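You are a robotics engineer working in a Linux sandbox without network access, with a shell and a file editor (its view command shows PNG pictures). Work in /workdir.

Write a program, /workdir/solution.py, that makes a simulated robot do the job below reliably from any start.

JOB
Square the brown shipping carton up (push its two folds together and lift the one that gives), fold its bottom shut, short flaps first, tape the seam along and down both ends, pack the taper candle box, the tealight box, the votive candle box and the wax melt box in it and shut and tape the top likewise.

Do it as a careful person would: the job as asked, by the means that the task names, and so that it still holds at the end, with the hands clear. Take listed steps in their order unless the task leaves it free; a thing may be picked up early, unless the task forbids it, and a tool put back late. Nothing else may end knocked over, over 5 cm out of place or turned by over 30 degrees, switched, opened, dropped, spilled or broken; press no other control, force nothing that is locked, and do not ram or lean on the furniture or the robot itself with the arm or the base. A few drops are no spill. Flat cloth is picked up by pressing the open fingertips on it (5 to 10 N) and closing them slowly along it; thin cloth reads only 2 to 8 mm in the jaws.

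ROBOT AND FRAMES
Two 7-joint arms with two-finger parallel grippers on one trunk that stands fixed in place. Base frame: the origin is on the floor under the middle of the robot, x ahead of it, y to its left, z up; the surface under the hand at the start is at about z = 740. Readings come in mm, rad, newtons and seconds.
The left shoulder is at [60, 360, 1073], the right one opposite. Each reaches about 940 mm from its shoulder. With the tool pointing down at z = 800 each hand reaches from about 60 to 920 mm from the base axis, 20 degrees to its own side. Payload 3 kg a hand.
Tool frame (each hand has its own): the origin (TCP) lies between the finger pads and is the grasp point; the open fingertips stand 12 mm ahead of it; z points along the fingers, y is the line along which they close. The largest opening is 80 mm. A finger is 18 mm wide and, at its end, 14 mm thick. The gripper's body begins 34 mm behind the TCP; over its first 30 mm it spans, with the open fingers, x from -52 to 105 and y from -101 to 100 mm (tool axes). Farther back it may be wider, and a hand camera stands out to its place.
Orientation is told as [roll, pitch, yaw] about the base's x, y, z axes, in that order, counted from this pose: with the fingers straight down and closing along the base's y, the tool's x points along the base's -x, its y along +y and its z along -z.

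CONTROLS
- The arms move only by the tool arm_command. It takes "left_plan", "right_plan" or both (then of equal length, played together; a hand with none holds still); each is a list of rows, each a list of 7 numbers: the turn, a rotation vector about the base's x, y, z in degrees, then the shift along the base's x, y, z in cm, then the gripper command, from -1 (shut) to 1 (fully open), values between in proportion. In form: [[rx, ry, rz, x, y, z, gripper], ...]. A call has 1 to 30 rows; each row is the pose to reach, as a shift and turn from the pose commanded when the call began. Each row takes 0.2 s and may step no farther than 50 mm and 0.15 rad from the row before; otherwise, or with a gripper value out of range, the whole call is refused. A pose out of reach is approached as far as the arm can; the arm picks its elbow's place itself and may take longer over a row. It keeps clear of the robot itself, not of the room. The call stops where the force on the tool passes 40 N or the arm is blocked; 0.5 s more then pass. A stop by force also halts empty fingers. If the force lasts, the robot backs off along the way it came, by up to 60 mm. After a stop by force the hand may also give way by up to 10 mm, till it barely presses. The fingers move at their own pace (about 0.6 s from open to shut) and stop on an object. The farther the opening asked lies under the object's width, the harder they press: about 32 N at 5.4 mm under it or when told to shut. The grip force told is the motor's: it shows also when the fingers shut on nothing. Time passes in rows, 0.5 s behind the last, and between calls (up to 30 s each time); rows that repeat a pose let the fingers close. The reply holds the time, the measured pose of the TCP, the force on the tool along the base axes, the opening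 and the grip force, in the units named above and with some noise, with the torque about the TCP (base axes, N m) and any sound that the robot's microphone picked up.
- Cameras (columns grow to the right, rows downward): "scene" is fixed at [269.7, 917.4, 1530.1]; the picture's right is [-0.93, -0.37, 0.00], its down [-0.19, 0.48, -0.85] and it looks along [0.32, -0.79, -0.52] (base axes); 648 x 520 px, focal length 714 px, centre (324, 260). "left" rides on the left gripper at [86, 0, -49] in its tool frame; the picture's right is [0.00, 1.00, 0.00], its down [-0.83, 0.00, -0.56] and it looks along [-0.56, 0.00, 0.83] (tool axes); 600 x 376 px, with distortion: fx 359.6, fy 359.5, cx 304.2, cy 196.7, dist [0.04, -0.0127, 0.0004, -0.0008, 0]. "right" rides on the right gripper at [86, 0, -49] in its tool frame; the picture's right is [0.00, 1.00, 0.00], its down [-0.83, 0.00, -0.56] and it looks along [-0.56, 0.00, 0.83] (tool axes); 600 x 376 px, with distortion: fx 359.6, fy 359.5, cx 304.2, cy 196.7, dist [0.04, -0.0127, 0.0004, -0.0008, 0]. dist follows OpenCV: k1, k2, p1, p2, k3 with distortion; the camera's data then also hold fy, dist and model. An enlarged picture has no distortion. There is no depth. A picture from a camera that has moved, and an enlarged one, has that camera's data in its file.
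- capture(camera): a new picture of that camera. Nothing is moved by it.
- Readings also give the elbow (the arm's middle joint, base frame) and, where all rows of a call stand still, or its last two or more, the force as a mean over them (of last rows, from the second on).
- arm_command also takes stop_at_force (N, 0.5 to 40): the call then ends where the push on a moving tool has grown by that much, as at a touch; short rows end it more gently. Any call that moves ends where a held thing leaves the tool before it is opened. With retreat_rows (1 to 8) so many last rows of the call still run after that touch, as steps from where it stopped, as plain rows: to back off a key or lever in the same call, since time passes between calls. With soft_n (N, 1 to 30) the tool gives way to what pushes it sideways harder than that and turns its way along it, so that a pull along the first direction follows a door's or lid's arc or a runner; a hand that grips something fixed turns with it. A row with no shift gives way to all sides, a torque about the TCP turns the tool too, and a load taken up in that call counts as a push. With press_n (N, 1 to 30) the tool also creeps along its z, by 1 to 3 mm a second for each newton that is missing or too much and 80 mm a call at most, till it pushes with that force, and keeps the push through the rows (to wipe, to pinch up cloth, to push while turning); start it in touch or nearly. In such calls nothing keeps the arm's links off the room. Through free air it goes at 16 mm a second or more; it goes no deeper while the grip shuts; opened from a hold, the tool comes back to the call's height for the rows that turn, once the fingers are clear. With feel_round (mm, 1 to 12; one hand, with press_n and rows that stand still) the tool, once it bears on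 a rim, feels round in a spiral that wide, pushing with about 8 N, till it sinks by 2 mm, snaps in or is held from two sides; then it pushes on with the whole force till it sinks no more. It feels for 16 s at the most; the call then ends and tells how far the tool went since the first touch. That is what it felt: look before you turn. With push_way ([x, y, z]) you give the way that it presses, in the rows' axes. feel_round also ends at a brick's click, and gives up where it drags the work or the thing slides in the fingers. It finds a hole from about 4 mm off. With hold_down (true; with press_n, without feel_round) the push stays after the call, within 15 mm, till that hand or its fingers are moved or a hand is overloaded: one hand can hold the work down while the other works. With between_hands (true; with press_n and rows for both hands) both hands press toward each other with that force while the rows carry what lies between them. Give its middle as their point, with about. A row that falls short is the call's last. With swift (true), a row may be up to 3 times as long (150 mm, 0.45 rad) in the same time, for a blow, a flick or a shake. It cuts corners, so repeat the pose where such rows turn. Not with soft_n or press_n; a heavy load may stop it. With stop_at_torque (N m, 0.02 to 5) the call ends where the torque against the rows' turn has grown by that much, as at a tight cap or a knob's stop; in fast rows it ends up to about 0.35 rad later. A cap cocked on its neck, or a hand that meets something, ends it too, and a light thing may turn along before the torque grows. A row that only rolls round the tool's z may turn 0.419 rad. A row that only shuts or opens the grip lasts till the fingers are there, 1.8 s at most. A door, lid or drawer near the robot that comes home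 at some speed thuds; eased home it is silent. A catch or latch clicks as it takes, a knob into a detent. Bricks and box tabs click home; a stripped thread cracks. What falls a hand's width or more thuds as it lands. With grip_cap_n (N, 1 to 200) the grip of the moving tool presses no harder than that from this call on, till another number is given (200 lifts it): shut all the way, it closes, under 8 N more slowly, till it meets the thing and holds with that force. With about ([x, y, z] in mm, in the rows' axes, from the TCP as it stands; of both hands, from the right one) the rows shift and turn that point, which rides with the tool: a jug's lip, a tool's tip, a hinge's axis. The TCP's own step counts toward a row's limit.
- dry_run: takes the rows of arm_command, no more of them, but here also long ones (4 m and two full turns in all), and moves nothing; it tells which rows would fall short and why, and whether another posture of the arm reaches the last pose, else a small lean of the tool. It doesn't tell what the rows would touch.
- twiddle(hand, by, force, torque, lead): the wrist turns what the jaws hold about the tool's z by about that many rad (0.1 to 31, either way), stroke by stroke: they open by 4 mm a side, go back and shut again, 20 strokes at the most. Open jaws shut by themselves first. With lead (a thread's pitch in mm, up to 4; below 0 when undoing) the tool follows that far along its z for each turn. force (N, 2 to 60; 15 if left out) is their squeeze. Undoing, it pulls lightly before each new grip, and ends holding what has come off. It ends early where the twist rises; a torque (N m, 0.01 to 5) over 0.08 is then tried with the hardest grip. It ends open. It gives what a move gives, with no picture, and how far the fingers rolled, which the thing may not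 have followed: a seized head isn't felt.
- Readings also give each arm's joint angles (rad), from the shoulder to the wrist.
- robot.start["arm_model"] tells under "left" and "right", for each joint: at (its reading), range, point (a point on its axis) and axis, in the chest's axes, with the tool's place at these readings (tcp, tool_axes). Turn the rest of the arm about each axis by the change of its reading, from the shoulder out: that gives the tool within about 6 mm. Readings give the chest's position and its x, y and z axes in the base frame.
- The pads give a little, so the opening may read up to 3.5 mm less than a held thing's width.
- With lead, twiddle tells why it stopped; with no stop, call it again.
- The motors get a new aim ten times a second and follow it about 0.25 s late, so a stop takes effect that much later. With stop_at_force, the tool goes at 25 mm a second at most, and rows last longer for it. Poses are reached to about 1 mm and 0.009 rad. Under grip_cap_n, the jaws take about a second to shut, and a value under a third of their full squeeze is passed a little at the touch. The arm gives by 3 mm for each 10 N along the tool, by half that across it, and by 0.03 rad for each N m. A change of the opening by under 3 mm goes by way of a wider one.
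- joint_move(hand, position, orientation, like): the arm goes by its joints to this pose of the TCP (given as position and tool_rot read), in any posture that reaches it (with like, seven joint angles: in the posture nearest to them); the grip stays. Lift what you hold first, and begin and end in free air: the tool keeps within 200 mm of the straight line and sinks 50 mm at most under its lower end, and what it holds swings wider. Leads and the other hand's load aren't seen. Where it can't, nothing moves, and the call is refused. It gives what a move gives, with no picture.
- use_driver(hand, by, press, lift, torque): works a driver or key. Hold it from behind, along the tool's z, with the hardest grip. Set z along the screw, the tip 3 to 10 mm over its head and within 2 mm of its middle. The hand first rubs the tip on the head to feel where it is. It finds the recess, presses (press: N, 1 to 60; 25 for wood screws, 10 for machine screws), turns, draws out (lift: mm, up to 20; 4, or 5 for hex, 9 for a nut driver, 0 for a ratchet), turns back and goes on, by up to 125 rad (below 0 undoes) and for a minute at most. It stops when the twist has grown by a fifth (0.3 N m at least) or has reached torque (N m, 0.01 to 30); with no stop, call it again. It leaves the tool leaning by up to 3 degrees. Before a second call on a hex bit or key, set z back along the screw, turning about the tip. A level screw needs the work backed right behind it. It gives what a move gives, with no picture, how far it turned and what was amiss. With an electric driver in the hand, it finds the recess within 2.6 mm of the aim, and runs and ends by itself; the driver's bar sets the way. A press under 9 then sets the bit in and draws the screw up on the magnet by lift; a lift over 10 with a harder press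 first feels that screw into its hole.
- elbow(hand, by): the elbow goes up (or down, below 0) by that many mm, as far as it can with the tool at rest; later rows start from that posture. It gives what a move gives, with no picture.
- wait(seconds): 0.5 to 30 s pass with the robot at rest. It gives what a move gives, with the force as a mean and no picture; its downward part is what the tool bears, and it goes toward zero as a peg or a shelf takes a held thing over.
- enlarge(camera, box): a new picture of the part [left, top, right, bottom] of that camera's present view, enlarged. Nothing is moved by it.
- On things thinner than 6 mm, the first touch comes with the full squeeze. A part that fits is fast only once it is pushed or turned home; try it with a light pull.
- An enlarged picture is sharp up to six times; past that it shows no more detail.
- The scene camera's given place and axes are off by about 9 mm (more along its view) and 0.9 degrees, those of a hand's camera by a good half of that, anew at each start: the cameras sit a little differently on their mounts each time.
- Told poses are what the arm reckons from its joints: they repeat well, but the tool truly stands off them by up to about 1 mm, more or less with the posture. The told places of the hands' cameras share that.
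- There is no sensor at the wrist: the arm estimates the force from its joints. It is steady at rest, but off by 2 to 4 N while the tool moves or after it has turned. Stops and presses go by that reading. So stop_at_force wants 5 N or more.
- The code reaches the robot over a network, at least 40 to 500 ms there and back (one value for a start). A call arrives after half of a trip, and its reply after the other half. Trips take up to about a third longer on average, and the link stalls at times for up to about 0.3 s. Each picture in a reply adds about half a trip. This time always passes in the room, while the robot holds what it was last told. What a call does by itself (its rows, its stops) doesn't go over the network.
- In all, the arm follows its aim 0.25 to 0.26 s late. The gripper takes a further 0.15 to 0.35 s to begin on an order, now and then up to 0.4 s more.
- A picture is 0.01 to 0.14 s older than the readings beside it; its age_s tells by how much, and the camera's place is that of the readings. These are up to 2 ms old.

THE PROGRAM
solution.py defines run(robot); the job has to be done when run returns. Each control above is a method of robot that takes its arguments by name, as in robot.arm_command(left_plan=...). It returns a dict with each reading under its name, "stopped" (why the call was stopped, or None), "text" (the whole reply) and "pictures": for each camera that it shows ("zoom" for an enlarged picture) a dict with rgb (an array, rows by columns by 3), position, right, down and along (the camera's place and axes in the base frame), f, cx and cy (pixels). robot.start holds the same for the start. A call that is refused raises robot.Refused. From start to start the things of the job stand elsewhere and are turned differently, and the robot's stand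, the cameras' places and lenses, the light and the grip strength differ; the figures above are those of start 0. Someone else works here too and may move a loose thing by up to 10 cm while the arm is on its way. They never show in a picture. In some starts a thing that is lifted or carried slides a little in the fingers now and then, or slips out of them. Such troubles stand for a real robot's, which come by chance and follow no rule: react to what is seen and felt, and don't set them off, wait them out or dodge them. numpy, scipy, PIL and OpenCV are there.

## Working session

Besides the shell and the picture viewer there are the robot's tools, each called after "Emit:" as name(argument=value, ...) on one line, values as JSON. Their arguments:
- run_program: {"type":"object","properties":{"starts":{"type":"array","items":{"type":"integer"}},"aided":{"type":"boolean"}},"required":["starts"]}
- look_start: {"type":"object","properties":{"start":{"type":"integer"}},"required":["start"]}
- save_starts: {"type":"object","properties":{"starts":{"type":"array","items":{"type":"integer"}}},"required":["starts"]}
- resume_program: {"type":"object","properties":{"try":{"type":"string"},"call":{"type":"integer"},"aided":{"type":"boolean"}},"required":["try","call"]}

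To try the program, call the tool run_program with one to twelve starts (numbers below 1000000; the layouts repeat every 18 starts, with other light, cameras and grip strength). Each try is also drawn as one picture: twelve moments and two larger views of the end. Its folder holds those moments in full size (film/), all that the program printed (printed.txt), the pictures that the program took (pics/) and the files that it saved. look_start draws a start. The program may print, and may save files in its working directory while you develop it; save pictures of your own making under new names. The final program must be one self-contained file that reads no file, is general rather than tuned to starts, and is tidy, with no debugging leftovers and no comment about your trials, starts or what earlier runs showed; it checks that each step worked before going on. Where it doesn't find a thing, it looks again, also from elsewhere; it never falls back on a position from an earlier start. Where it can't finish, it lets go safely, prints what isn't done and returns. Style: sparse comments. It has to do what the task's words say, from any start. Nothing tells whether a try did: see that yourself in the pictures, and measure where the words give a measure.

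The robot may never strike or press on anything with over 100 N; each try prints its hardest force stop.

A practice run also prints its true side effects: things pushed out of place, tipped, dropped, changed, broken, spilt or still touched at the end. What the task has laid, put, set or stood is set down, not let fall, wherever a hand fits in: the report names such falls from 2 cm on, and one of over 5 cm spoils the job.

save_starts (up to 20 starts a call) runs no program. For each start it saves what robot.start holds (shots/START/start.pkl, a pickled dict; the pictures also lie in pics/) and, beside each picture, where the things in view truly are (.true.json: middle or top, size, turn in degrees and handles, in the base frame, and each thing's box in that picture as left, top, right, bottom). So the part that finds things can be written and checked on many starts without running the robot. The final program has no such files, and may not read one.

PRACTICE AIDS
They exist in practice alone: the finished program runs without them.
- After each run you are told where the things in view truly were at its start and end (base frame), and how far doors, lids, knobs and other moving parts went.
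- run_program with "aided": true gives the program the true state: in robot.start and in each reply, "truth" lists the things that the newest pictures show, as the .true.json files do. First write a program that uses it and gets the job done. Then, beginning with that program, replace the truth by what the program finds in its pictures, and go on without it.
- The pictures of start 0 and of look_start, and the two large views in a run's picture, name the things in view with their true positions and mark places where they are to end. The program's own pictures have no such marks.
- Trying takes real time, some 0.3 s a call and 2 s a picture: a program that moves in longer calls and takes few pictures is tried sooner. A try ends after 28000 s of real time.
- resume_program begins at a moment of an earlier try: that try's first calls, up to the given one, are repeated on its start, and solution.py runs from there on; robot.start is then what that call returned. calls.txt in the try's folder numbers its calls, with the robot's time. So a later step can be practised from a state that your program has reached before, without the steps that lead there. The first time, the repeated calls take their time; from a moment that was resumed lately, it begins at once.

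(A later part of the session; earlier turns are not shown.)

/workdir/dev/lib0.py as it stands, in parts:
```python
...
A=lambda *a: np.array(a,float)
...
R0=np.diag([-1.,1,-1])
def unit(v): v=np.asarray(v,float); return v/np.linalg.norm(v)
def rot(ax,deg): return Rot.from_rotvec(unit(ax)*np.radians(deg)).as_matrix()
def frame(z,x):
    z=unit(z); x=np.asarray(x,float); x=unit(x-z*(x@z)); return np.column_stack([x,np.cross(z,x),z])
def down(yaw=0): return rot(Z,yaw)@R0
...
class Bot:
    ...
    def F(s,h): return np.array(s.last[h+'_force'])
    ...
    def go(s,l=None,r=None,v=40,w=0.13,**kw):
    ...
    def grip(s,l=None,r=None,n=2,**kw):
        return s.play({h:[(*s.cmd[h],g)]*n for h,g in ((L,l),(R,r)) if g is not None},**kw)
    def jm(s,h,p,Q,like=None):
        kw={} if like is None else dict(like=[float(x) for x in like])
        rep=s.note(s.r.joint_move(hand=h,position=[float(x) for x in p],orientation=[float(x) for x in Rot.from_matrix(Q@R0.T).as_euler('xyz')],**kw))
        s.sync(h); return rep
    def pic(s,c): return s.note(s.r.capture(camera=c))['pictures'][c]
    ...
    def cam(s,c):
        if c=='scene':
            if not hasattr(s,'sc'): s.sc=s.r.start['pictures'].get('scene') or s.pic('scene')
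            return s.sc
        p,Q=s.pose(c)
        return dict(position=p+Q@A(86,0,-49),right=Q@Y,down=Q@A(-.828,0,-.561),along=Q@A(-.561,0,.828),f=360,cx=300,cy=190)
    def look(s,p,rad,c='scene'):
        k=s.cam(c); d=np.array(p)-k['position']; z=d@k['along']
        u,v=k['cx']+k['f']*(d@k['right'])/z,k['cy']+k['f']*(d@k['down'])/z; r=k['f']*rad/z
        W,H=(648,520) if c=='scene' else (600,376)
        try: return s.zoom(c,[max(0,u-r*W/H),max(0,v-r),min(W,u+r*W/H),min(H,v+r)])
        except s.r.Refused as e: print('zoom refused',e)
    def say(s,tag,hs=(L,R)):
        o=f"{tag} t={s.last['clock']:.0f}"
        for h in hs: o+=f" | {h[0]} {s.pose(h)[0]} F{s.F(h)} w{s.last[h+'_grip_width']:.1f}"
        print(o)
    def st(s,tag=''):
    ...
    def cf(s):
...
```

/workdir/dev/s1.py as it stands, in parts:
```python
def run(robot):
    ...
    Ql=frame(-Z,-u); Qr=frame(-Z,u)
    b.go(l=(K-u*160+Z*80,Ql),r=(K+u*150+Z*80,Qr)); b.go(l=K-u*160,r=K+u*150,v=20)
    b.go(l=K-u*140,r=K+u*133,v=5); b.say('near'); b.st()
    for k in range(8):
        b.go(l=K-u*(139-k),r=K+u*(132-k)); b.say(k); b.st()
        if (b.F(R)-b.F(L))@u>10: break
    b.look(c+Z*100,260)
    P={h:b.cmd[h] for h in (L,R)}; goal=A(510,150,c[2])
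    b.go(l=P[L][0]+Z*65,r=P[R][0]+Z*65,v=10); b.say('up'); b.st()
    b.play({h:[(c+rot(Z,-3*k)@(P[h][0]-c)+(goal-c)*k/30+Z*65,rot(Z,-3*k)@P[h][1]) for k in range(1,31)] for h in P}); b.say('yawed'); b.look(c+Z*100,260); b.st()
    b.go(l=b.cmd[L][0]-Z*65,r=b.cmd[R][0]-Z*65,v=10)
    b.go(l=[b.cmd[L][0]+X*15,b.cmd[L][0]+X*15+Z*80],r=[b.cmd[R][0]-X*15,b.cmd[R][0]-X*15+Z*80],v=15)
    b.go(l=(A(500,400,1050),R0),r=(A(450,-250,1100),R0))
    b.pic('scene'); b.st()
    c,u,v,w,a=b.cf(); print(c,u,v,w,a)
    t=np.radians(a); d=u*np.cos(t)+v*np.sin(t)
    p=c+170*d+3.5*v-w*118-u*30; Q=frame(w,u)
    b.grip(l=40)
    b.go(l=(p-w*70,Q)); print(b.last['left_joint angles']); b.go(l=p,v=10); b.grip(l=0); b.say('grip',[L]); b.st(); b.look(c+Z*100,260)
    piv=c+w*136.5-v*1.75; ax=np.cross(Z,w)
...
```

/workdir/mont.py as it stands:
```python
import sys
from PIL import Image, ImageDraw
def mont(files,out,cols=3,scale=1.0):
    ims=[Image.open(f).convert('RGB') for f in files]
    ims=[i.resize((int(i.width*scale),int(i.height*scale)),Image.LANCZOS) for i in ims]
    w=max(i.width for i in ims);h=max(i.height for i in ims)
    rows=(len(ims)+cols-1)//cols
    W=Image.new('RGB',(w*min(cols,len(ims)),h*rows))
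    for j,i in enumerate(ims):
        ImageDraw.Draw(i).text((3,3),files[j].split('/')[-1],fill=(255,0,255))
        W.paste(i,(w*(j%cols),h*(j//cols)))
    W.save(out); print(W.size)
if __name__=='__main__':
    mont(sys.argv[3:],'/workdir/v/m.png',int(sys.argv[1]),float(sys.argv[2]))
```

Emit:
resume_program(try="012_start4", call=33, aided=true)

```text
start 4: the program crashed; ended at 115 s after 23 calls; force stops 0; side effects: none; picture: runs/020_start4/film.png
truly, at the start (base frame, mm): brown shipping carton middle [530.0, 105.0, 742.0], turned -90.0 degrees; taper candle box middle [564.0, -319.0, 753.0], turned 118.0 degrees; brown shipping carton inside top [485.0, 105.0, 828.0], turned -90.0 degrees; tealight box middle [818.0, -17.0, 757.0], turned 93.0 degrees; votive candle box middle [725.0, -66.0, 761.0], turned -173.0 degrees; wax melt box middle [702.0, -293.0, 754.0], turned 58.0 degrees; brown shipping carton left wall middle [530.0, 140.0, 749.0], turned to 2.0 degrees (shut 90.0, open 0.0); brown shipping carton left bottom flap middle [440.0, 140.0, 749.0], turned to 0.0 degrees (shut 90.0, open 0.0); brown shipping carton front bottom flap middle [436.0, 105.0, 742.0], turned to 0.0 degrees (shut 90.0, open 0.0); brown shipping carton left top flap middle [620.0, 140.0, 749.0], turned to 0.0 degrees (shut 90.0, open 0.0); brown shipping carton front top flap middle [624.0, 105.0, 742.0], turned to 0.0 degrees (shut 90.0, open 0.0); brown shipping carton back wall middle [530.0, -65.0, 752.0], turned to 178.0 degrees (shut 90.0, open 0.0); brown shipping carton back bottom flap middle [436.0, -65.0, 752.0], turned to 0.0 degrees (shut 90.0, open 0.0); red tape gun middle [754.0, 271.0, 769.0], turned -80.0 degrees; brown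 shipping carton back top flap middle [624.0, -65.0, 752.0], turned to 0.0 degrees (shut 90.0, open 0.0); brown shipping carton right top flap middle [620.0, -100.0, 745.0], turned to -0.0 degrees (shut 90.0, open 0.0)
truly, at the end (base frame, mm): brown shipping carton middle [530.0, 156.0, 742.0], turned -88.0 degrees; taper candle box middle [564.0, -319.0, 753.0], turned 118.0 degrees; tealight box middle [818.0, -17.0, 757.0], turned 93.0 degrees; votive candle box middle [725.0, -66.0, 761.0], turned -173.0 degrees; wax melt box middle [702.0, -293.0, 754.0], turned 58.0 degrees; brown shipping carton left bottom flap middle [437.0, 223.0, 813.0], turned to 0.0 degrees (shut 90.0, open 0.0); brown shipping carton left wall middle [527.0, 227.0, 813.0], turned to 53.2 degrees (shut 90.0, open 0.0); brown shipping carton back bottom flap middle [440.0, 51.0, 882.0], turned to 0.0 degrees (shut 90.0, open 0.0); brown shipping carton back wall middle [534.0, 55.0, 882.0], turned to 126.8 degrees (shut 90.0, open 0.0); brown shipping carton left top flap middle [617.0, 230.0, 813.0], turned to 0.0 degrees (shut 90.0, open 0.0); brown shipping carton front bottom flap middle [436.0, 153.0, 742.0], turned to 0.2 degrees (shut 90.0, open 0.0); brown shipping carton back top flap middle [628.0, 58.0, 882.0], turned to 0.0 degrees (shut 90.0, open 0.0); brown shipping carton front top flap middle [624.0, 160.0, 742.0], turned to 0.8 degrees (shut 90.0, open 0.0); brown shipping carton right bottom flap middle [447.0, -19.0, 810.0], turned to -0.0 degrees (shut 90.0, open 0.0); brown shipping carton right wall middle [536.0, -16.0, 811.0], turned to 53.2 degrees (shut 90.0, open 0.0); brown shipping carton right top flap middle [626.0, -13.0, 810.0], turned to -0.0 degrees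 (shut 90.0, open 0.0)
truly, parts that move: brown shipping carton left wall turns from 90 (shut) to 0 (open) degrees: 2 at the start, 2 to 69.1 on the way, 53.2 at the end; brown shipping carton left bottom flap turns from 90 (shut) to 0 (open) degrees: 0 at the start, 0 to 0 on the way, 0 at the end; brown shipping carton front bottom flap turns from 90 (shut) to 0 (open) degrees: 0 at the start, 0 to 0.2 on the way, 0.2 at the end; brown shipping carton left top flap turns from 90 (shut) to 0 (open) degrees: 0 at the start, 0 to 0 on the way, 0 at the end; brown shipping carton front top flap turns from 90 (shut) to 0 (open) degrees: 0 at the start, 0 to 0.8 on the way, 0.8 at the end; brown shipping carton back wall turns from 90 (shut) to 0 (open) degrees: 178 at the start, 110.9 to 178 on the way, 126.8 at the end; brown shipping carton back bottom flap turns from 90 (shut) to 0 (open) degrees: 0 at the start, 0 to 0 on the way, 0 at the end; brown shipping carton back top flap turns from 90 (shut) to 0 (open) degrees: 0 at the start, 0 to 0 on the way, 0 at the end
    C[532, 117, 742]y-90t0 kb=0 kt=0 kw=111 fb=0 ft=0 lb=0 lt=0 lw=69 rb=0 rw=69 gun[754, 271, 769]y-80t0
[532. 117. 742.] [ 0. -1.  0.] [-0.  0.  1.] [1. 0. 0.] 69.1
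near t=86 | l [531.4 196.3 895.9] F[0.  3.5 0. ] w79.9 | r [534.4 -76.3 896.1] F[-0.7 -2.2 -1.4] w79.9
    
0 t=86 | l [531.8 195.9 896.1] F[-0.7  4.8  0.3] w79.9 | r [534.  -75.9 896.1] F[-0.1 -3.9 -1.3] w79.9
    
1 t=87 | l [531.6 195.6 896.4] F[-0.1  6.7  1.3] w79.9 | r [534.  -75.8 896.1] F[-0.9 -6.4 -1.2] w79.9
    C[531, 117, 742]y-89t0
up t=90 | l [531.4 194.1 961.4] F[-0.5  2.4  0.1] w79.9 | r [533.5 -74.8 961.1] F[-1.2 -0.4 -2.4] w79.9
    C[531, 115, 742]y-89t0
yawed t=98 | l [587.3 150.7 961.7] F[-1.   2.7  0.4] w79.9 | r [318.3 148.2 960.9] F[-0.7 -1.   0. ] w79.9
    
    C[530, 156, 742]y-88t0 kw=127 ft=1 lw=53 rw=53
[530. 156. 742.] [ 0. -1.  0.] [-0.  0.  1.] [1. 0. 0.] 53.2
   !! ['left hand out of reach, approached as far as the arm can: row 8 (row 8: joint 1, 4 at its end (1 is at the shoulder); short by 15.0 mm and 0.087 rad)']
   off left [ 89.4 183.2  95.8] 1.201
[-2.859, 0.309, 2.747, 3.037, -0.909, -0.361, 1.4]
   !! ['left hand out of reach, approached as far as the arm can: row 2 (row 2: joint 1, 4 at its end (1 is at the shoulder); short by 11.0 mm and 0.0 rad)']
   off left [ 19.9 172.1  92.7] 0.013
grip t=115 | l [435.  251.7 974.2] F[-0.3 -1.  -0.6] w0.0
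    
Traceback (most recent call last):
  File "solution.py", line 141, in run
    b.play({L:[(piv+rot(ax,3*k)@(p-piv)-w*170*k/30+Z*min(10,k),rot(ax,3*k)@Q) for k in range(1,31)]})
    ~~~~~~^^^^^^^^^^^^^^^^^^^^^^^^^^^^^^^^^^^^^^^^^^^^^^^^^^^^^^^^^^^^^^^^^^^^^^^^^^^^^^^^^^^^^^^^^^^
  File "solution.py", line 39, in play
    rep=s.note(s.r.arm_command(**args,**kw))
               ~~~~~~~~~~~~~~~^^^^^^^^^^^^^
Refused: row 1 steps farther than a row can; nothing moved
```

View /workdir/runs/020_start4/film.png

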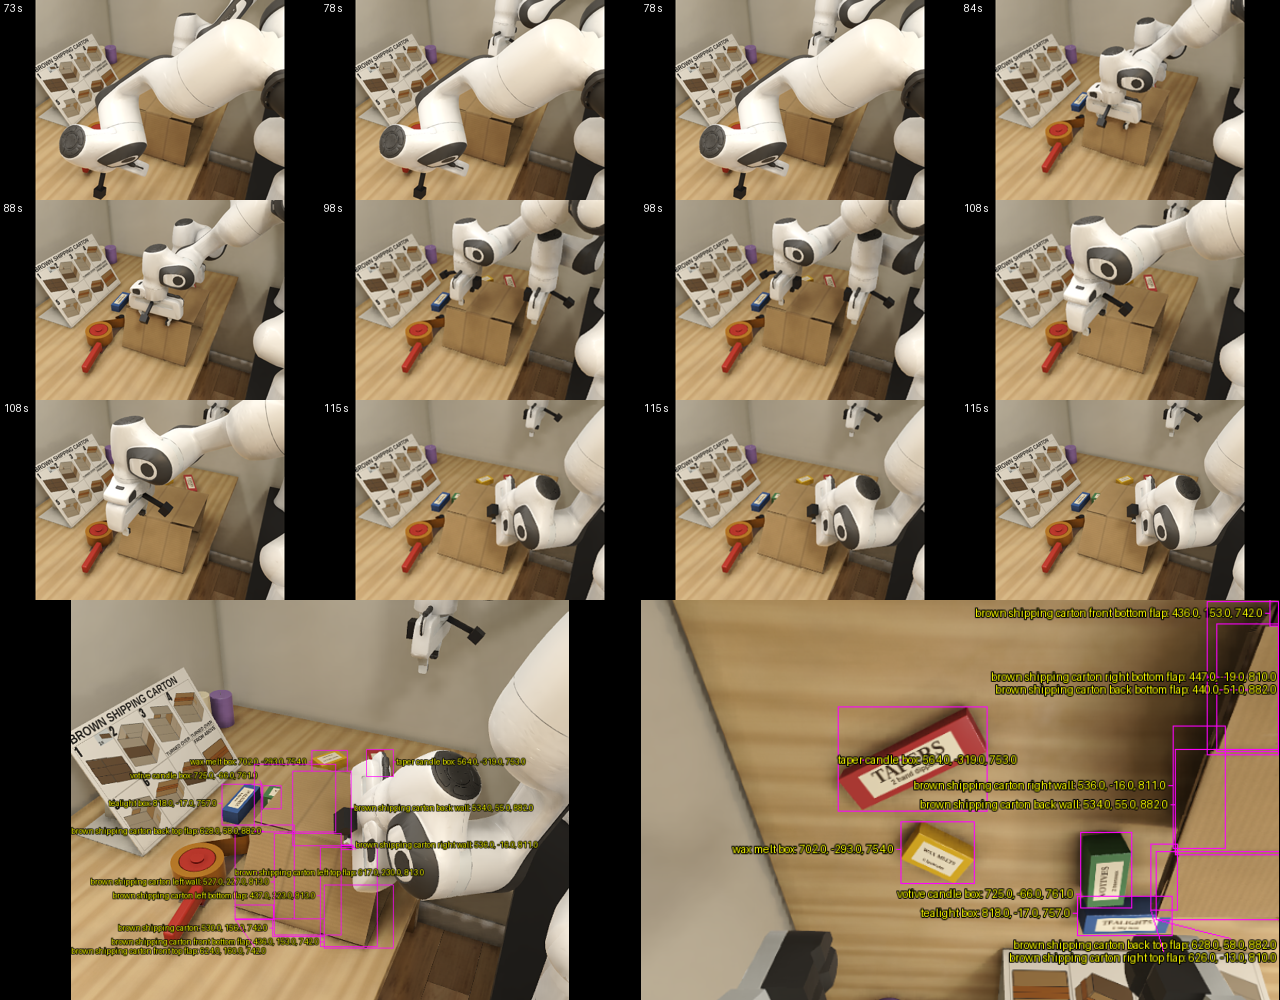

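```bash
cd /workdir; python3 - <<'EOF'
s=open('dev/s1.py').read()
s=s.replace("    b.go(l=P[L][0]+Z*65,r=P[R][0]+Z*65,v=10); b.say('up'); b.st()\n","").replace("*k/30+Z*65","*k/30").replace("    b.go(l=b.cmd[L][0]-Z*65,r=b.cmd[R][0]-Z*65,v=10)\n","").replace("@u>10","@u>7")
open('dev/s1.py','w').write(s)
EOF
./b dev/s1.py
```

```text
(no output)
```

Emit:
resume_program(try="012_start4", call=33, aided=true)

```text
start 4: the program ran to its end; ended at 124 s after 27 calls; force stops 0; side effects: none; picture: runs/021_start4/film.png
truly, at the start (base frame, mm): brown shipping carton middle [530.0, 105.0, 742.0], turned -90.0 degrees; taper candle box middle [564.0, -319.0, 753.0], turned 118.0 degrees; brown shipping carton inside top [485.0, 105.0, 828.0], turned -90.0 degrees; tealight box middle [818.0, -17.0, 757.0], turned 93.0 degrees; votive candle box middle [725.0, -66.0, 761.0], turned -173.0 degrees; wax melt box middle [702.0, -293.0, 754.0], turned 58.0 degrees; brown shipping carton left wall middle [530.0, 140.0, 749.0], turned to 2.0 degrees (shut 90.0, open 0.0); brown shipping carton left bottom flap middle [440.0, 140.0, 749.0], turned to 0.0 degrees (shut 90.0, open 0.0); brown shipping carton front bottom flap middle [436.0, 105.0, 742.0], turned to 0.0 degrees (shut 90.0, open 0.0); brown shipping carton left top flap middle [620.0, 140.0, 749.0], turned to 0.0 degrees (shut 90.0, open 0.0); brown shipping carton front top flap middle [624.0, 105.0, 742.0], turned to 0.0 degrees (shut 90.0, open 0.0); brown shipping carton back wall middle [530.0, -65.0, 752.0], turned to 178.0 degrees (shut 90.0, open 0.0); brown shipping carton back bottom flap middle [436.0, -65.0, 752.0], turned to 0.0 degrees (shut 90.0, open 0.0);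 red tape gun middle [754.0, 271.0, 769.0], turned -80.0 degrees; brown shipping carton back top flap middle [624.0, -65.0, 752.0], turned to 0.0 degrees (shut 90.0, open 0.0); brown shipping carton right top flap middle [620.0, -100.0, 745.0], turned to -0.0 degrees (shut 90.0, open 0.0)
truly, at the end (base frame, mm): brown shipping carton middle [496.0, 200.0, 876.0], turned -179.0 degrees; taper candle box middle [564.0, -319.0, 753.0], turned 118.0 degrees; brown shipping carton inside top [498.0, 113.0, 921.0], turned -179.0 degrees; tealight box middle [818.0, -17.0, 757.0], turned 93.0 degrees; votive candle box middle [725.0, -66.0, 761.0], turned -173.0 degrees; wax melt box middle [702.0, -293.0, 754.0], turned 58.0 degrees; brown shipping carton back bottom flap middle [451.0, 32.0, 970.0], turned to 0.2 degrees (shut 90.0, open 0.0); brown shipping carton left bottom flap middle [595.0, 118.0, 966.0], turned to 0.0 degrees (shut 90.0, open 0.0); brown shipping carton right bottom flap middle [351.0, 114.0, 966.0], turned to -0.0 degrees (shut 90.0, open 0.0); brown shipping carton front bottom flap middle [496.0, 199.0, 970.0], turned to 0.3 degrees (shut 90.0, open 0.0); brown shipping carton back wall middle [451.0, 32.0, 876.0], turned to 106.6 degrees (shut 90.0, open 0.0); brown shipping carton left wall middle [595.0, 118.0, 876.0], turned to 73.4 degrees (shut 90.0, open 0.0); brown shipping carton right wall middle [351.0, 114.0, 876.0], turned to 73.4 degrees (shut 90.0, open 0.0); brown shipping carton back top flap middle [451.0, 32.0, 783.0], turned to 0.0 degrees (shut 90.0, open 0.0); brown shipping carton left top flap middle [595.0, 118.0, 787.0], turned to 0.0 degrees (shut 90.0, open 0.0); brown shipping carton right top flap middle [351.0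, 114.0, 787.0], turned to -0.0 degrees (shut 90.0, open 0.0)
truly, parts that move: brown shipping carton left wall turns from 90 (shut) to 0 (open) degrees: 2 at the start, 2 to 74.2 on the way, 73.4 at the end; brown shipping carton left bottom flap turns from 90 (shut) to 0 (open) degrees: 0 at the start, 0 to 0 on the way, 0 at the end; brown shipping carton front bottom flap turns from 90 (shut) to 0 (open) degrees: 0 at the start, 0 to 0.3 on the way, 0.3 at the end; brown shipping carton left top flap turns from 90 (shut) to 0 (open) degrees: 0 at the start, 0 to 0 on the way, 0 at the end; brown shipping carton front top flap turns from 90 (shut) to 0 (open) degrees: 0 at the start, 0 to 1.3 on the way, 1.2 at the end; brown shipping carton back wall turns from 90 (shut) to 0 (open) degrees: 178 at the start, 105.8 to 178 on the way, 106.6 at the end; brown shipping carton back bottom flap turns from 90 (shut) to 0 (open) degrees: 0 at the start, -2.3 to 0.2 on the way, 0.2 at the end; brown shipping carton back top flap turns from 90 (shut) to 0 (open) degrees: 0 at the start, 0 to 0 on the way, 0 at the end
    C[532, 117, 742]y-90t0 kb=0 kt=0 kw=111 fb=0 ft=0 lb=0 lt=0 lw=69 rb=0 rw=69 gun[754, 271, 769]y-80t0
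[532. 117. 742.] [ 0. -1.  0.] [-0.  0.  1.] [1. 0. 0.] 69.1
near t=86 | l [531.2 196.6 896.1] F[-0.2  3.2  0.1] w79.9 | r [534.1 -76.5 896. ] F[-0.2 -1.5 -1.5] w79.9
    
0 t=86 | l [531.7 196.1 896.2] F[-0.5  4.   0.1] w79.9 | r [534.  -76.  895.9] F[-0.1 -2.6 -1.4] w79.9
    
1 t=87 | l [531.7 195.9 896.6] F[-0.1  5.8  1.9] w79.9 | r [534.4 -75.8 896. ] F[-0.1 -5.1 -1.2] w79.9
    C[532, 117, 742]y-89t0
yawed t=94 | l [588.8 150.7 896.8] F[3.1 4.2 1.7] w79.9 | r [317.3 148.3 896. ] F[-4.   0.5 -1.4] w79.9
    C[525, 157, 745]y-179t2 kw=117 ft=1 in[526, 200, 832]y-179 lw=63 rw=63
    C[525, 158, 742]y-179t0 in[524, 202, 828]y-179 gun[754, 271, 769]y-80t0
[525. 158. 742.] [-1. -0.  0.] [0. 0. 1.] [ 0. -1.  0.] 63.2
[-1.721, 1.215, 1.152, 2.407, 0.309, 1.035, -0.642]
grip t=111 | l [475.9 275.  897. ] F[ 2.6 -1.6  2.3] w3.3
    rt=0
    C[494, 197, 877]y-179t87 kb=-2 kw=106 in[496, 113, 926]y-179 lw=74 rw=74
90 t=118 | l [ 480.8   33.9 1004.6] F[ 0.5 -0.2  0. ] w3.3
[-1.742, -0.044, 2.396, 2.211, 0.045, 0.897, 0.646]
    C[496, 200, 876]y-179t90 kb=0 in[498, 113, 921]y-179
down t=120 | l [481.4  33.2 994.8] F[ 0.1 -1.3  2. ] w3.3
    kw=107 lw=73 rw=73
(array([496., 200., 876.]), array([-1., -0.,  0.]), array([ 0., -1.,  0.]), array([ 0.,  0., -1.]), 73.4)
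```

```bash
cd /workdir; tail -3 runs/021_start4/calls.txt
cat > dev/f1.py <<'EOF'
HOME={L:[0.3,0,0.1,2.2,0,0.93,0.4],R:[-0.3,0,-0.1,2.2,0,0.93,-0.4]}
def run(robot):
    b=Bot(robot)
    b.jm(L,A(480,330,1100),down(-90),HOME[L])
    b.pic('scene'); b.st()
    c,u,v,w,a=b.cf()
    t=np.radians(a); d=u*np.cos(t)+v*np.sin(t)
    H={L:c-w*50.5+u*24,R:c-w*50.5+u*24+v*(170*np.sin(t)+3.5)}; I={L:v,R:-v}
    def pose(h,phi,r,tilt=35):
        i=I[h]; f=np.radians(phi); t=np.radians(tilt)
        Q=frame(-Z*np.cos(t)+i*np.sin(t),-i)
        return (H[h]+r*(Z*np.cos(f)+i*np.sin(f))+2*(Z*np.sin(f)-i*np.cos(f))-Q@A(-9 if phi<90-tilt else 9,0,12),Q)
    b.grip(l=60,r=60)
    def both(phi,r,**k): b.go(l=pose(L,phi,r),r=pose(R,phi,r),**k)
    both(-20,130); both(-15,60,v=15)
    for phi,r in [(0,60),(10,60),(20,60),(35,60),(50,60),(65,45),(80,45),(90,45),(80,45),(65,45),(50,60),(35,60),(20,60),(50,60),(90,45),(105,40),(120,36),(130,34),(110,38),(90,45),(75,45),(60,45),(40,60)]:
        both(phi,r,v=4); b.pic('scene') if 'C front bottom flap' not in b.now else 0
        print(phi,r,b.F(L),b.F(R),end=''); b.st()
        if phi==130: b.look(c,220)
EOF
./b dev/f1.py
```

```text
58 123.0 s arm_command
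59 123.2 s enlarge
60 123.4 s capture
```

Emit:
resume_program(try="021_start4", call=58, aided=true)

```text
start 4: the program ran to its end; ended at 171 s after 30 calls; force stops 5, the hardest at 49 N; side effects: none; picture: runs/022_start4/film.png
truly, at the start (base frame, mm): brown shipping carton middle [530.0, 105.0, 742.0], turned -90.0 degrees; taper candle box middle [564.0, -319.0, 753.0], turned 118.0 degrees; brown shipping carton inside top [485.0, 105.0, 828.0], turned -90.0 degrees; tealight box middle [818.0, -17.0, 757.0], turned 93.0 degrees; votive candle box middle [725.0, -66.0, 761.0], turned -173.0 degrees; wax melt box middle [702.0, -293.0, 754.0], turned 58.0 degrees; brown shipping carton left wall middle [530.0, 140.0, 749.0], turned to 2.0 degrees (shut 90.0, open 0.0); brown shipping carton left bottom flap middle [440.0, 140.0, 749.0], turned to 0.0 degrees (shut 90.0, open 0.0); brown shipping carton front bottom flap middle [436.0, 105.0, 742.0], turned to 0.0 degrees (shut 90.0, open 0.0); brown shipping carton left top flap middle [620.0, 140.0, 749.0], turned to 0.0 degrees (shut 90.0, open 0.0); brown shipping carton front top flap middle [624.0, 105.0, 742.0], turned to 0.0 degrees (shut 90.0, open 0.0); brown shipping carton back wall middle [530.0, -65.0, 752.0], turned to 178.0 degrees (shut 90.0, open 0.0); brown shipping carton back bottom flap middle [436.0, -65.0, 752.0], turned to 0.0 degrees (shut 90.0, open 0.0); red tape gun middle [754.0, 271.0, 769.0], turned -80.0 degrees; brown shipping carton back top flap middle [624.0, -65.0, 752.0], turned to 0.0 degrees (shut 90.0, open 0.0); brown shipping carton right top flap middle [620.0, -100.0, 745.0], turned to -0.0 degrees (shut 90.0, open 0.0)
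truly, at the end (base frame, mm): brown shipping carton middle [519.0, 246.0, 876.0], turned 179.0 degrees; brown shipping carton inside top [518.0, 159.0, 921.0], turned 179.0 degrees; tealight box middle [818.0, -17.0, 757.0], turned 93.0 degrees; votive candle box middle [725.0, -66.0, 761.0], turned -173.0 degrees; brown shipping carton back bottom flap middle [450.0, 118.0, 957.0], turned to 46.6 degrees (shut 90.0, open 0.0); brown shipping carton front bottom flap middle [518.0, 213.0, 955.0], turned to 50.0 degrees (shut 90.0, open 0.0); brown shipping carton back wall middle [450.0, 87.0, 876.0], turned to 113.4 degrees (shut 90.0, open 0.0); brown shipping carton right bottom flap middle [336.0, 180.0, 955.0], turned to -41.7 degrees (shut 90.0, open 0.0); brown shipping carton left bottom flap middle [636.0, 151.0, 952.0], turned to -48.5 degrees (shut 90.0, open 0.0); brown shipping carton left wall middle [606.0, 164.0, 876.0], turned to 66.6 degrees (shut 90.0, open 0.0); brown shipping carton back top flap middle [450.0, 86.0, 783.0], turned to -0.7 degrees (shut 90.0, open 0.0); brown shipping carton front top flap middle [519.0, 245.0, 783.0], turned to 1.4 degrees (shut 90.0, open 0.0); brown shipping carton left top flap middle [606.0, 164.0, 787.0], turned to 0.0 degrees (shut 90.0, open 0.0); red tape gun middle [754.0, 271.0, 769.0], turned -80.0 degrees
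truly, parts that move: brown shipping carton left wall turns from 90 (shut) to 0 (open) degrees: 2 at the start, 2 to 74.2 on the way, 66.6 at the end; brown shipping carton left bottom flap turns from 90 (shut) to 0 (open) degrees: 0 at the start, -90 to 0 on the way, -48.5 at the end; brown shipping carton front bottom flap turns from 90 (shut) to 0 (open) degrees: 0 at the start, 0 to 90.3 on the way, 50 at the end; brown shipping carton left top flap turns from 90 (shut) to 0 (open) degrees: 0 at the start, 0 to 0 on the way, 0 at the end; brown shipping carton front top flap turns from 90 (shut) to 0 (open) degrees: 0 at the start, 0 to 2.9 on the way, 1.4 at the end; brown shipping carton back wall turns from 90 (shut) to 0 (open) degrees: 178 at the start, 105.8 to 178 on the way, 113.4 at the end; brown shipping carton back bottom flap turns from 90 (shut) to 0 (open) degrees: 0 at the start, -2.3 to 87.7 on the way, 46.6 at the end; brown shipping carton back top flap turns from 90 (shut) to 0 (open) degrees: 0 at the start, -1.6 to 0 on the way, -0.7 at the end
ed pose is now the measured one']
80 45 [-3.5  8.2  7.7] [ 0.6 -7.5  4.6]    C[516, 245, 876]y180t90 kb=62 kt=-2 kw=112 fb=66 ft=2 in[516, 159, 921]y180 lb=-35 lw=68 rb=-31 rw=68
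65 45 [0.4 9.4 4.7] [ 2.3 -8.7  7. ]    C[516, 244, 876]y180t90 kt=-1 kw=113 in[515, 157, 921]y180 lw=67 rw=67
   off right [-1.   2.8 -2.8] 0.004
50 60 [-1.3  2.8  2.2] [ 0.8 -2.6  0.1]    C[516, 243, 876]y179t90 kb=53 kw=112 fb=51 ft=1 in[514, 156, 921]y179 lb=-22 lw=68 rb=-23 rw=68
   off left [ 0.6 -1.9 -4. ] 0.004
35 60 [-1.7  1.7 -1. ] [-0.6 -2.  -3.5]    kb=35 kt=0 fb=37 lb=-19 rb=-17
20 60 [-0.2  2.1  0.7] [-0.1 -1.  -2.9]    kb=34 fb=36
50 60 [0.  4.2 2. ] [-2.5 -7.2 -0.1]    C[517, 244, 876]y180t90 kb=48 kw=113 fb=48 in[516, 157, 921]y180 lw=67 rb=-20 rw=67
   !! ['stopped in row 8 (left hand): the force on the tool passed its limit at 40 N (the readings are from after the stop); the commanded pose is now the measured one']
90 45 [-3.3  8.6 10.4] [-0.8 -8.6  6.4]    C[518, 246, 876]y179t90 kb=62 kt=-1 kw=112 fb=66 ft=2 in[517, 159, 921]y179 lb=-35 lw=68 rb=-30 rw=68
105 40 [-1.8  4.6 34.4] [ 1.9 -3.3 29.5]    kb=88 fb=90 lb=-90 rb=-82
   !! ['stopped in row 2 (left hand): the force on the tool passed its limit at 45 N (the readings are from after the stop); the commanded pose is now the measured one']
120 36 [-3.1  3.7 14.6] [-2.6 -4.7  8.6]    kb=80 fb=85 lb=-72 rb=-60
   !! ['stopped in row 6 (left hand): the force on the tool passed its limit at 49 N (the readings are from after the stop); the commanded pose is now the measured one']
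130 34 [-0.5  3.6 12.5] [-3.3 -5.2  7.9]    C[519, 247, 876]y179t90 kb=79 kt=-2 fb=84 ft=3 in[518, 160, 921]y179 lb=-70 rb=-58
   !! ['stopped in row 6 (left hand): the force on the tool passed its limit at 46 N (the readings are from after the stop); the commanded pose is now the measured one']
110 38 [ 1.1  3.  12.8] [ 0.7 -3.8  6.1]    C[520, 247, 876]y179t90 kb=80 kt=-1 kw=111 in[519, 160, 921]y179 lb=-71 lw=69 rb=-59 rw=69 gun[754, 271, 769]y-80t0
90 45 [ 7.9 11.9 16.4] [  5.3 -11.9  16.5]    C[520, 246, 876]y179t90 kb=83 kw=112 fb=88 ft=2 in[519, 159, 921]y179 lb=-84 lw=68 rb=-69 rw=68
75 45 [1.2 4.5 3.3] [ 1.8 -4.5  3.3]    C[519, 246, 876]y179t90 kb=77 kw=113 fb=81 in[518, 160, 921]y179 lb=-63 lw=67 rb=-54 rw=67
   off left [-0.8 -0.7 -4.8] 0.007
   off right [-1.2  1.  -4.2] 0.006
60 45 [-0.5  2.9  1.8] [ 0.8 -1.8 -2.3]    kb=62 fb=67 lb=-48 rb=-42
40 60 [-1.   2.1 -0.1] [-0.9 -1.3 -3.6]    kb=47 fb=50 ft=1 in[518, 159, 921]y179
```

```bash
cd /workdir; head -14 runs/022_start4/printed.txt | cut -c1-200; ls runs/022_start4/pics
```

```text
    C[501, 246, 876]y179t90 kb=1 kt=-2 kw=107 fb=0 ft=1 in[500, 159, 921]y179 lb=0 lt=0 lw=73 rb=-1 rt=0 rw=73
0 60 [-0.7  1.9  0.1] [ 0.4 -2.4 -2.4]    
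10 60 [0.3 3.6 0.8] [-1.  -5.4 -2.1]    C[514, 243, 876]y180t90 kb=7 kt=-1 kw=112 fb=6 in[514, 156, 921]y180 lw=68 rw=68
20 60 [2.3 9.9 1.5] [ -2.1 -10.4  -0.3]    C[516, 243, 876]y180t90 kb=15 kw=113 fb=14 in[515, 156, 921]y180 lb=-3 lw=67 rb=-4 rw=67
35 60 [ 1.3 10.4  4.2] [ -4.4 -12.4   2.6]    kb=29 kw=114 fb=28 in[516, 156, 921]y180 lb=-9 lw=66 rb=-10 rw=66
50 60 [ 2.  10.3 10.6] [-4.3 -9.5  8.6]    kb=43 kw=113 fb=43 lb=-17 lw=67 rb=-17 rw=67
65 45 [ 1.3 14.8 10.2] [ -6.6 -16.8   8.3]    kb=55 fb=55 lb=-25 rb=-25
80 45 [ 0.3 13.3 18.3] [ -6.9 -14.8  17.4]    kb=65 fb=68 lb=-39 rb=-36
   off right [ 0.2 -4.2 15.8] 0.008
90 45 [-3.  13.3 34.7] [ -8.1 -14.4  31.3]    kb=68 fb=70 in[516, 157, 921]y180 lb=-42 rb=-39
   !! ['stopped in row 3 (right hand): the force on the tool passed its limit at 46 N (the readings are from after the stop); the commanded pose is now the measured one']
80 45 [-3.5  8.2  7.7] [ 0.6 -7.5  4.6]    C[516, 245, 876]y180t90 kb=62 kt=-2 kw=112 fb=66 ft=2 in[516, 159, 921]y180 lb=-35 lw=68 rb=-31 rw=68
65 45 [0.4 9.4 4.7] [ 2.3 -8.7  7. ]    C[516, 244, 876]y180t90 kt=-1 kw=113 in[515, 157, 921]y180 lw=67 rw=67
   off right [-1.   2.8 -2.8] 0.004
082_scene.json
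082_scene.png
108_scene.json
108_scene.png
109_zoom.json
109_zoom.png
```

```bash
cd /workdir
cat > dev/f2.py <<'EOF'
HOME={L:[0.3,0,0.1,2.2,0,0.93,0.4],R:[-0.3,0,-0.1,2.2,0,0.93,-0.4]}
def run(robot):
    b=Bot(robot)
    b.go(l=A(520,200,1150))
    b.jm(L,A(520,330,1150),down(-90),HOME[L])
    b.pic('scene'); b.st()
    c,u,v,w,a=b.cf()
    t=np.radians(a); d=u*np.cos(t)+v*np.sin(t); n=u*np.sin(t)-v*np.cos(t)
    m=c+85*d+1.75*v-w*46.5
    H={L:m-122*u,R:m+122*u}; I={L:n,R:-n}; cam={L:rot(Z,-20)@Y,R:rot(Z,-20)@-Y}
    def pose(h,phi,r):
        f=np.radians(phi); i=unit(I[h]+(np.sign(I[h]@u)*u-I[h])*np.clip(phi/80,0,1))
        Q=frame(-Z,cam[h]); y=Q[:,1]*np.sign(Q[:,1]@i)
        return (H[h]+r*(Z*np.cos(f)+i*np.sin(f))+2*(Z*np.sin(f)-i*np.cos(f))+Z*12-y*54,Q)
    b.grip(l=80,r=80)
    def both(phi,r,**k): b.go(l=pose(L,phi,r),r=pose(R,phi,r),**k)
    both(-10,160); both(-20,60,v=15); b.look(m,220)
    for phi,r in [(0,60),(15,60),(30,60),(45,60),(60,60),(75,60),(90,58),(105,60),(120,64),(105,60),(90,58),(75,60),(60,66),(30,120)]:
        both(phi,r,v=4)
        print(phi,r,b.F(L),b.F(R),end=''); b.st()
        if phi in(120,): b.look(m,220)
    b.go(l=(A(500,200,1150),R0),r=(A(450,-250,1100),R0)); b.look(m,220); b.pic('left'); b.st()
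EOF
./b dev/f2.py
```

```text
(no output)
```

Emit:
resume_program(try="021_start4", call=58, aided=true)

```text
start 4: the program ran to its end; ended at 167 s after 26 calls; force stops 0; side effects: none; picture: runs/023_start4/film.png
truly, at the start (base frame, mm): brown shipping carton middle [530.0, 105.0, 742.0], turned -90.0 degrees; taper candle box middle [564.0, -319.0, 753.0], turned 118.0 degrees; brown shipping carton inside top [485.0, 105.0, 828.0], turned -90.0 degrees; tealight box middle [818.0, -17.0, 757.0], turned 93.0 degrees; votive candle box middle [725.0, -66.0, 761.0], turned -173.0 degrees; wax melt box middle [702.0, -293.0, 754.0], turned 58.0 degrees; brown shipping carton left wall middle [530.0, 140.0, 749.0], turned to 2.0 degrees (shut 90.0, open 0.0); brown shipping carton left bottom flap middle [440.0, 140.0, 749.0], turned to 0.0 degrees (shut 90.0, open 0.0); brown shipping carton front bottom flap middle [436.0, 105.0, 742.0], turned to 0.0 degrees (shut 90.0, open 0.0); brown shipping carton left top flap middle [620.0, 140.0, 749.0], turned to 0.0 degrees (shut 90.0, open 0.0); brown shipping carton front top flap middle [624.0, 105.0, 742.0], turned to 0.0 degrees (shut 90.0, open 0.0); brown shipping carton back wall middle [530.0, -65.0, 752.0], turned to 178.0 degrees (shut 90.0, open 0.0); brown shipping carton back bottom flap middle [436.0, -65.0, 752.0], turned to 0.0 degrees (shut 90.0, open 0.0); red tape gun middle [754.0, 271.0, 769.0], turned -80.0 degrees; brown shipping carton back top flap middle [624.0, -65.0, 752.0], turned to 0.0 degrees (shut 90.0, open 0.0); brown shipping carton right top flap middle [620.0, -100.0, 745.0], turned to -0.0 degrees (shut 90.0, open 0.0)
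truly, at the end (base frame, mm): brown shipping carton middle [481.0, 202.0, 876.0], turned 177.0 degrees; taper candle box middle [564.0, -319.0, 753.0], turned 118.0 degrees; brown shipping carton inside top [477.0, 115.0, 921.0], turned 177.0 degrees; tealight box middle [818.0, -17.0, 757.0], turned 93.0 degrees; votive candle box middle [725.0, -66.0, 761.0], turned -173.0 degrees; wax melt box middle [702.0, -293.0, 754.0], turned 58.0 degrees; brown shipping carton front bottom flap middle [481.0, 203.0, 970.0], turned to -1.4 degrees (shut 90.0, open 0.0); brown shipping carton left bottom flap middle [555.0, 114.0, 940.0], turned to 67.1 degrees (shut 90.0, open 0.0); brown shipping carton right bottom flap middle [391.0, 117.0, 940.0], turned to 67.0 degrees (shut 90.0, open 0.0); brown shipping carton back bottom flap middle [466.0, 28.0, 970.0], turned to -1.4 degrees (shut 90.0, open 0.0); brown shipping carton left wall middle [595.0, 110.0, 876.0], turned to 87.2 degrees (shut 90.0, open 0.0); brown shipping carton right wall middle [352.0, 121.0, 876.0], turned to 87.2 degrees (shut 90.0, open 0.0); brown shipping carton back wall middle [466.0, 29.0, 876.0], turned to 92.8 degrees (shut 90.0, open 0.0); brown shipping carton front top flap middle [481.0, 202.0, 783.0], turned to 0.5 degrees (shut 90.0, open 0.0); brown shipping carton left top flap middle [595.0, 110.0, 787.0], turned to 0.0 degrees (shut 90.0, open 0.0); brown shipping carton right top flap middle [352.0, 121.0, 787.0], turned to -0.0 degrees (shut 90.0, open 0.0)
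truly, parts that move: brown shipping carton left wall turns from 90 (shut) to 0 (open) degrees: 2 at the start, 2 to 87.7 on the way, 87.2 at the end; brown shipping carton left bottom flap turns from 90 (shut) to 0 (open) degrees: 0 at the start, 0 to 127.4 on the way, 67.1 at the end; brown shipping carton front bottom flap turns from 90 (shut) to 0 (open) degrees: 0 at the start, -9.6 to 0.3 on the way, -1.4 at the end; brown shipping carton left top flap turns from 90 (shut) to 0 (open) degrees: 0 at the start, 0 to 0 on the way, 0 at the end; brown shipping carton front top flap turns from 90 (shut) to 0 (open) degrees: 0 at the start, 0 to 1.2 on the way, 0.5 at the end; brown shipping carton back wall turns from 90 (shut) to 0 (open) degrees: 178 at the start, 92.3 to 178 on the way, 92.8 at the end; brown shipping carton back bottom flap turns from 90 (shut) to 0 (open) degrees: 0 at the start, -9.2 to 0.2 on the way, -1.4 at the end; brown shipping carton back top flap turns from 90 (shut) to 0 (open) degrees: 0 at the start, 0 to 0.8 on the way, 0.8 at the end
    C[496, 200, 876]y-179t90 kb=0 kt=0 kw=107 fb=0 ft=1 in[498, 113, 921]y-179 lb=0 lt=0 lw=73 rb=0 rw=73
0 60 [1.6 2.  0.8] [-3.7 -0.2 -0.9]    C[495, 200, 876]y-178t90 in[498, 113, 921]y-178 lb=4 rb=4 rt=0
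15 60 [4.4 2.5 0.8] [-5.1 -0.2 -1.3]    kb=-2 fb=-2 lb=14 rb=14
30 60 [6.9 2.3 2.3] [-10.1  -0.7   0.9]    C[495, 200, 876]y-179t90 kb=-6 kt=0 kw=106 fb=-6 in[496, 114, 921]y-179 lb=26 lw=74 rb=26 rw=74
45 60 [8.2 1.7 3. ] [-9.9  0.6  3.3]    C[493, 201, 876]y180t90 kb=-9 kw=103 fb=-9 in[492, 114, 921]y180 lb=40 lw=77 rb=41 rw=77
60 60 [6.9 0.  6.7] [-10.1   1.4   6.5]    C[489, 202, 876]y178t90 kw=99 fb=-10 ft=1 in[487, 115, 921]y178 lb=55 lw=81 rb=54 rw=81
75 60 [ 5.8 -0.3 10.4] [-6.6  2.1  8.9]    C[484, 203, 876]y177t90 kb=-7 kt=0 kw=95 fb=-7 in[480, 116, 921]y177 lb=69 lw=85 rb=69 rw=85
90 58 [-1.  -2.1 13.3] [-1.3  4.8  9.7]    C[482, 203, 876]y177t90 kb=-2 kt=1 kw=92 fb=-2 in[477, 116, 921]y177 lb=84 lw=88 rb=83 rw=88
105 60 [1.9 2.  5.1] [-0.7  0.6  5.4]    C[481, 202, 876]y177t90 lb=107 rb=107
120 64 [-1.3  2.4  4. ] [-0.5 -0.2  4.7]    ft=0 in[477, 115, 921]y177 lb=127 rb=127
105 60 [-2.2  4.3  1.1] [ 0.3 -0.9 -0.2]    kb=-1 fb=-1 ft=1 lb=110 rb=110
90 58 [-0.6  2.7  1. ] [-0.9 -1.6 -0.8]    C[480, 202, 876]y177t90 ft=0 in[476, 115, 921]y177 lb=90 rb=91
75 60 [0.  3.4 0.5] [-0.3 -0.4 -2. ]    C[481, 202, 876]y177t90 kw=93 in[477, 115, 921]y177 lb=76 lw=87 rb=76 rw=87
60 66 [-0.4  3.8 -0.1] [-0.5 -0.4 -1.9]    lb=67 rb=67
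30 120 [-0.1  2.7  1.2] [-0.4 -0.3 -2.5]
```

```bash
cd /workdir; tail -2 runs/023_start4/calls.txt; cat dev/g1.py; echo ----; cat dev/g2.py
python3 mont.py 3 0.6 $(ls runs/023_start4/pics/*.png | tail -4)
```

```text
83 166.7 s enlarge
84 166.9 s capture
def run(robot):
    b=Bot(robot)
    c=A(754,271,769); e=rot(Z,-80)@X; n=np.cross(Z,e)
    Q=rot(Y,34)@down(0); t=c+e*130-n*40
    b.go(l=(A(t[0],t[1],940)-Q@A(86,0,-49),Q)); b.pic(L); b.look(t+Z*25,40,L)
    Q=frame(-Z,-e); g=c-e*52-n*17
    b.go(l=(g+Z*100,Q)); b.pic(L); b.go(l=g,v=15); b.wait(1); b.say('at',[L]); print(b.last['left_moment'])
    b.grip(l=0); print(b.last['left_gripper_force']); b.pic(L)
    b.by(L,Z*30,v=4); b.wait(1); b.say('up',[L]); print(b.last['left_moment']); b.st()
    b.wait(10); b.st(); b.pic(L); b.look(c,170)
----
def run(robot):
    b=Bot(robot)
    p,Q=b.cmd[L]
    b.pic('scene'); g=np.array(b.T['red tape gun']['centre'])
    roller=g-Z*141+Y*50; off=p-roller
    def at(r,lean=0,yaw=0):
        S=rot(Z,yaw)@rot(X,-lean); return (r+S@off,S@Q)
    def trial(tag,r,d,lean,yaw,extra):
        b.go(l=at(r+Z*50,lean,yaw),w=.07); b.go(l=at(r+Z*15,lean,yaw))
        b.by(L,-Z*40,v=2,stop_at_force=6); b.by(L,-Z*extra,v=1); b.wait(1); b.say(tag,[L])
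        b.by(L,d,v=4); b.say('  moved',[L]); b.by(L,Z*40); b.look(r+d/2,110); b.st()
    trial('hard',A(535,80,763),Y*80,-10,0,7)
    trial('rev',A(535,170,763),-Y*80,-10,0,4)
    trial('back',A(535,140,763),Y*60,-45,0,4)
    trial('fwd',A(535,80,763),Y*80,40,0,4)
    b.go(l=at(A(535,140,830))); b.jm(L,*at(A(490,140,830),0,-90),like=[0.1,0,0,2.47,1.41,1.17,0.74]); print(b.last['left_joint angles'])
    trial('alongx',A(490,140,763),X*100,0,-90,4)
    trial('alongx30',A(490,140,763),X*100,30,-90,4)
(1164, 624)
```

View /workdir/v/m.png

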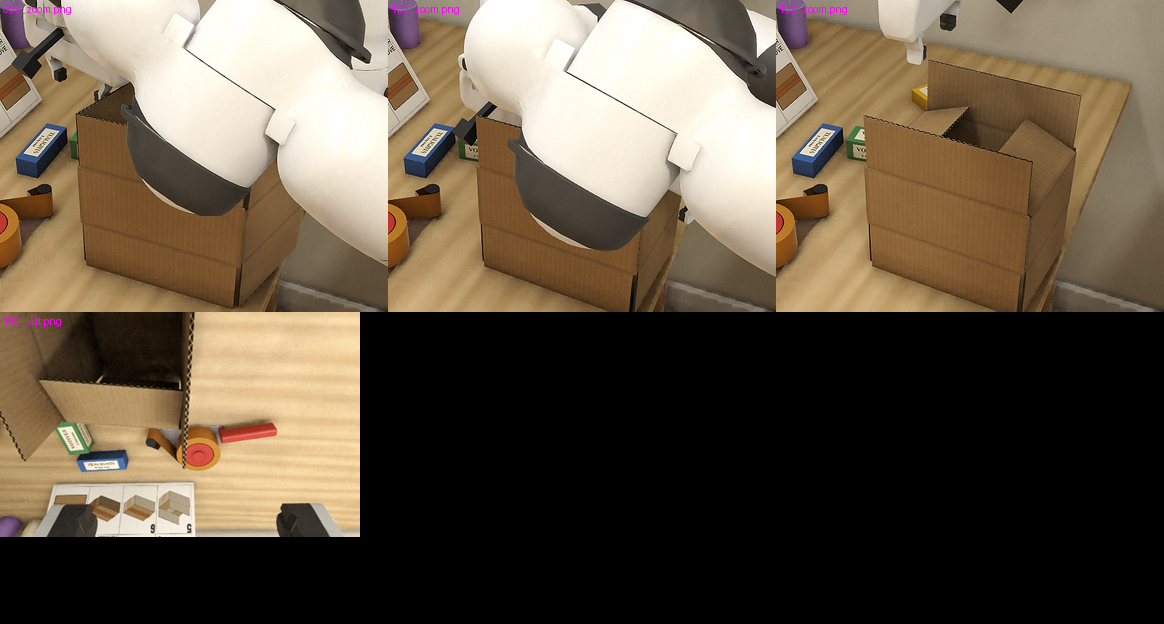

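```bash
cd /workdir; cat > dev/gun.py <<'EOF'
HOME={L:[0.3,0,0.1,2.2,0,0.93,0.4],R:[-0.3,0,-0.1,2.2,0,0.93,-0.4]}
SAG=np.radians(22.5)
QG=frame(A(np.sin(SAG),0,-np.cos(SAG)),-X)
GRIP=A(-52,-17,0); ROLLER=A(141,-50,0)
def gunpose(r,s,lean):
    k=np.cross(Z,s); G=rot(k,lean)@np.column_stack([-Z,-s,k])
    return (r+G@(GRIP-ROLLER),G@QG)
EOF
cat > dev/f3.py <<'EOF'
def run(robot):
    b=Bot(robot)
    b.pic('scene'); b.st()
    c,u,v,w,a=b.cf()
    t=np.radians(a); d=u*np.cos(t)+v*np.sin(t)
    m=c+85*d+1.75*v-w*50.5
    H={L:m-v*86.7,R:m+v*86.7}; I={L:v,R:-v}
    def pose(h,phi,r,tilt=20):
        i=I[h]; f=np.radians(phi); t=np.radians(tilt)
        Q=frame(-Z*np.cos(t)+i*np.sin(t),-i)
        return (H[h]+r*(Z*np.cos(f)+i*np.sin(f))+2*(Z*np.sin(f)-i*np.cos(f))-Q@A(-9 if phi<90-tilt else 9,0,12),Q)
    def both(phi,r,**k): b.go(l=pose(L,phi,r),r=pose(R,phi,r),**k)
    both(-10,150); both(-15,62,v=15)
    for phi,r in [(0,62),(20,62),(40,62),(60,58),(75,38),(90,36),(75,38),(60,58),(40,62),(10,130)]:
        both(phi,r,v=4)
        print(phi,r,b.F(L),b.F(R),end=''); b.st()
    b.go(r=(m+Z*130-v*100,R0))
    g=b.T['red tape gun']; G=rot(Z,g['yaw']); p=np.array(g['centre'])+G@GRIP; Q=G@QG
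    b.grip(l=50)
    b.go(l=(A(p[0],p[1],1060),Q)); b.go(l=p+Z*40); b.go(l=p,v=8); b.say('at',[L]); b.grip(l=0); b.st()
    b.go(l=p+Z*30,v=5); b.st(); b.go(l=A(p[0]-50,p[1]+30,1150))
    print(b.last['left_joint angles'])
    b.go(l=gunpose(A(560,330,950),-u,0),w=.08); print(b.last['left_joint angles'])
    b.jm(L,*b.cmd[L],like=[0.1,0,0,2.47,1.41,1.17,0.74]); print(b.last['left_joint angles'])
    b.pic('scene'); b.st()
    c,u,v,w,a=b.cf()
    t=np.radians(a); d=u*np.cos(t)+v*np.sin(t)
    m=c+85*d+1.75*v-w*50.5; print(m,u,b.cmd[L])
    b.go(r=(m-u*40+Z*100,frame(-Z,-u)))
    for z in (50,30,15,8,4,2):
        b.go(r=m-u*40+Z*(12+z),v=5); b.say(z,[R]); b.st()
    b.look(m,200)
EOF
./b dev/gun.py dev/f3.py
```

```text
(no output)
```

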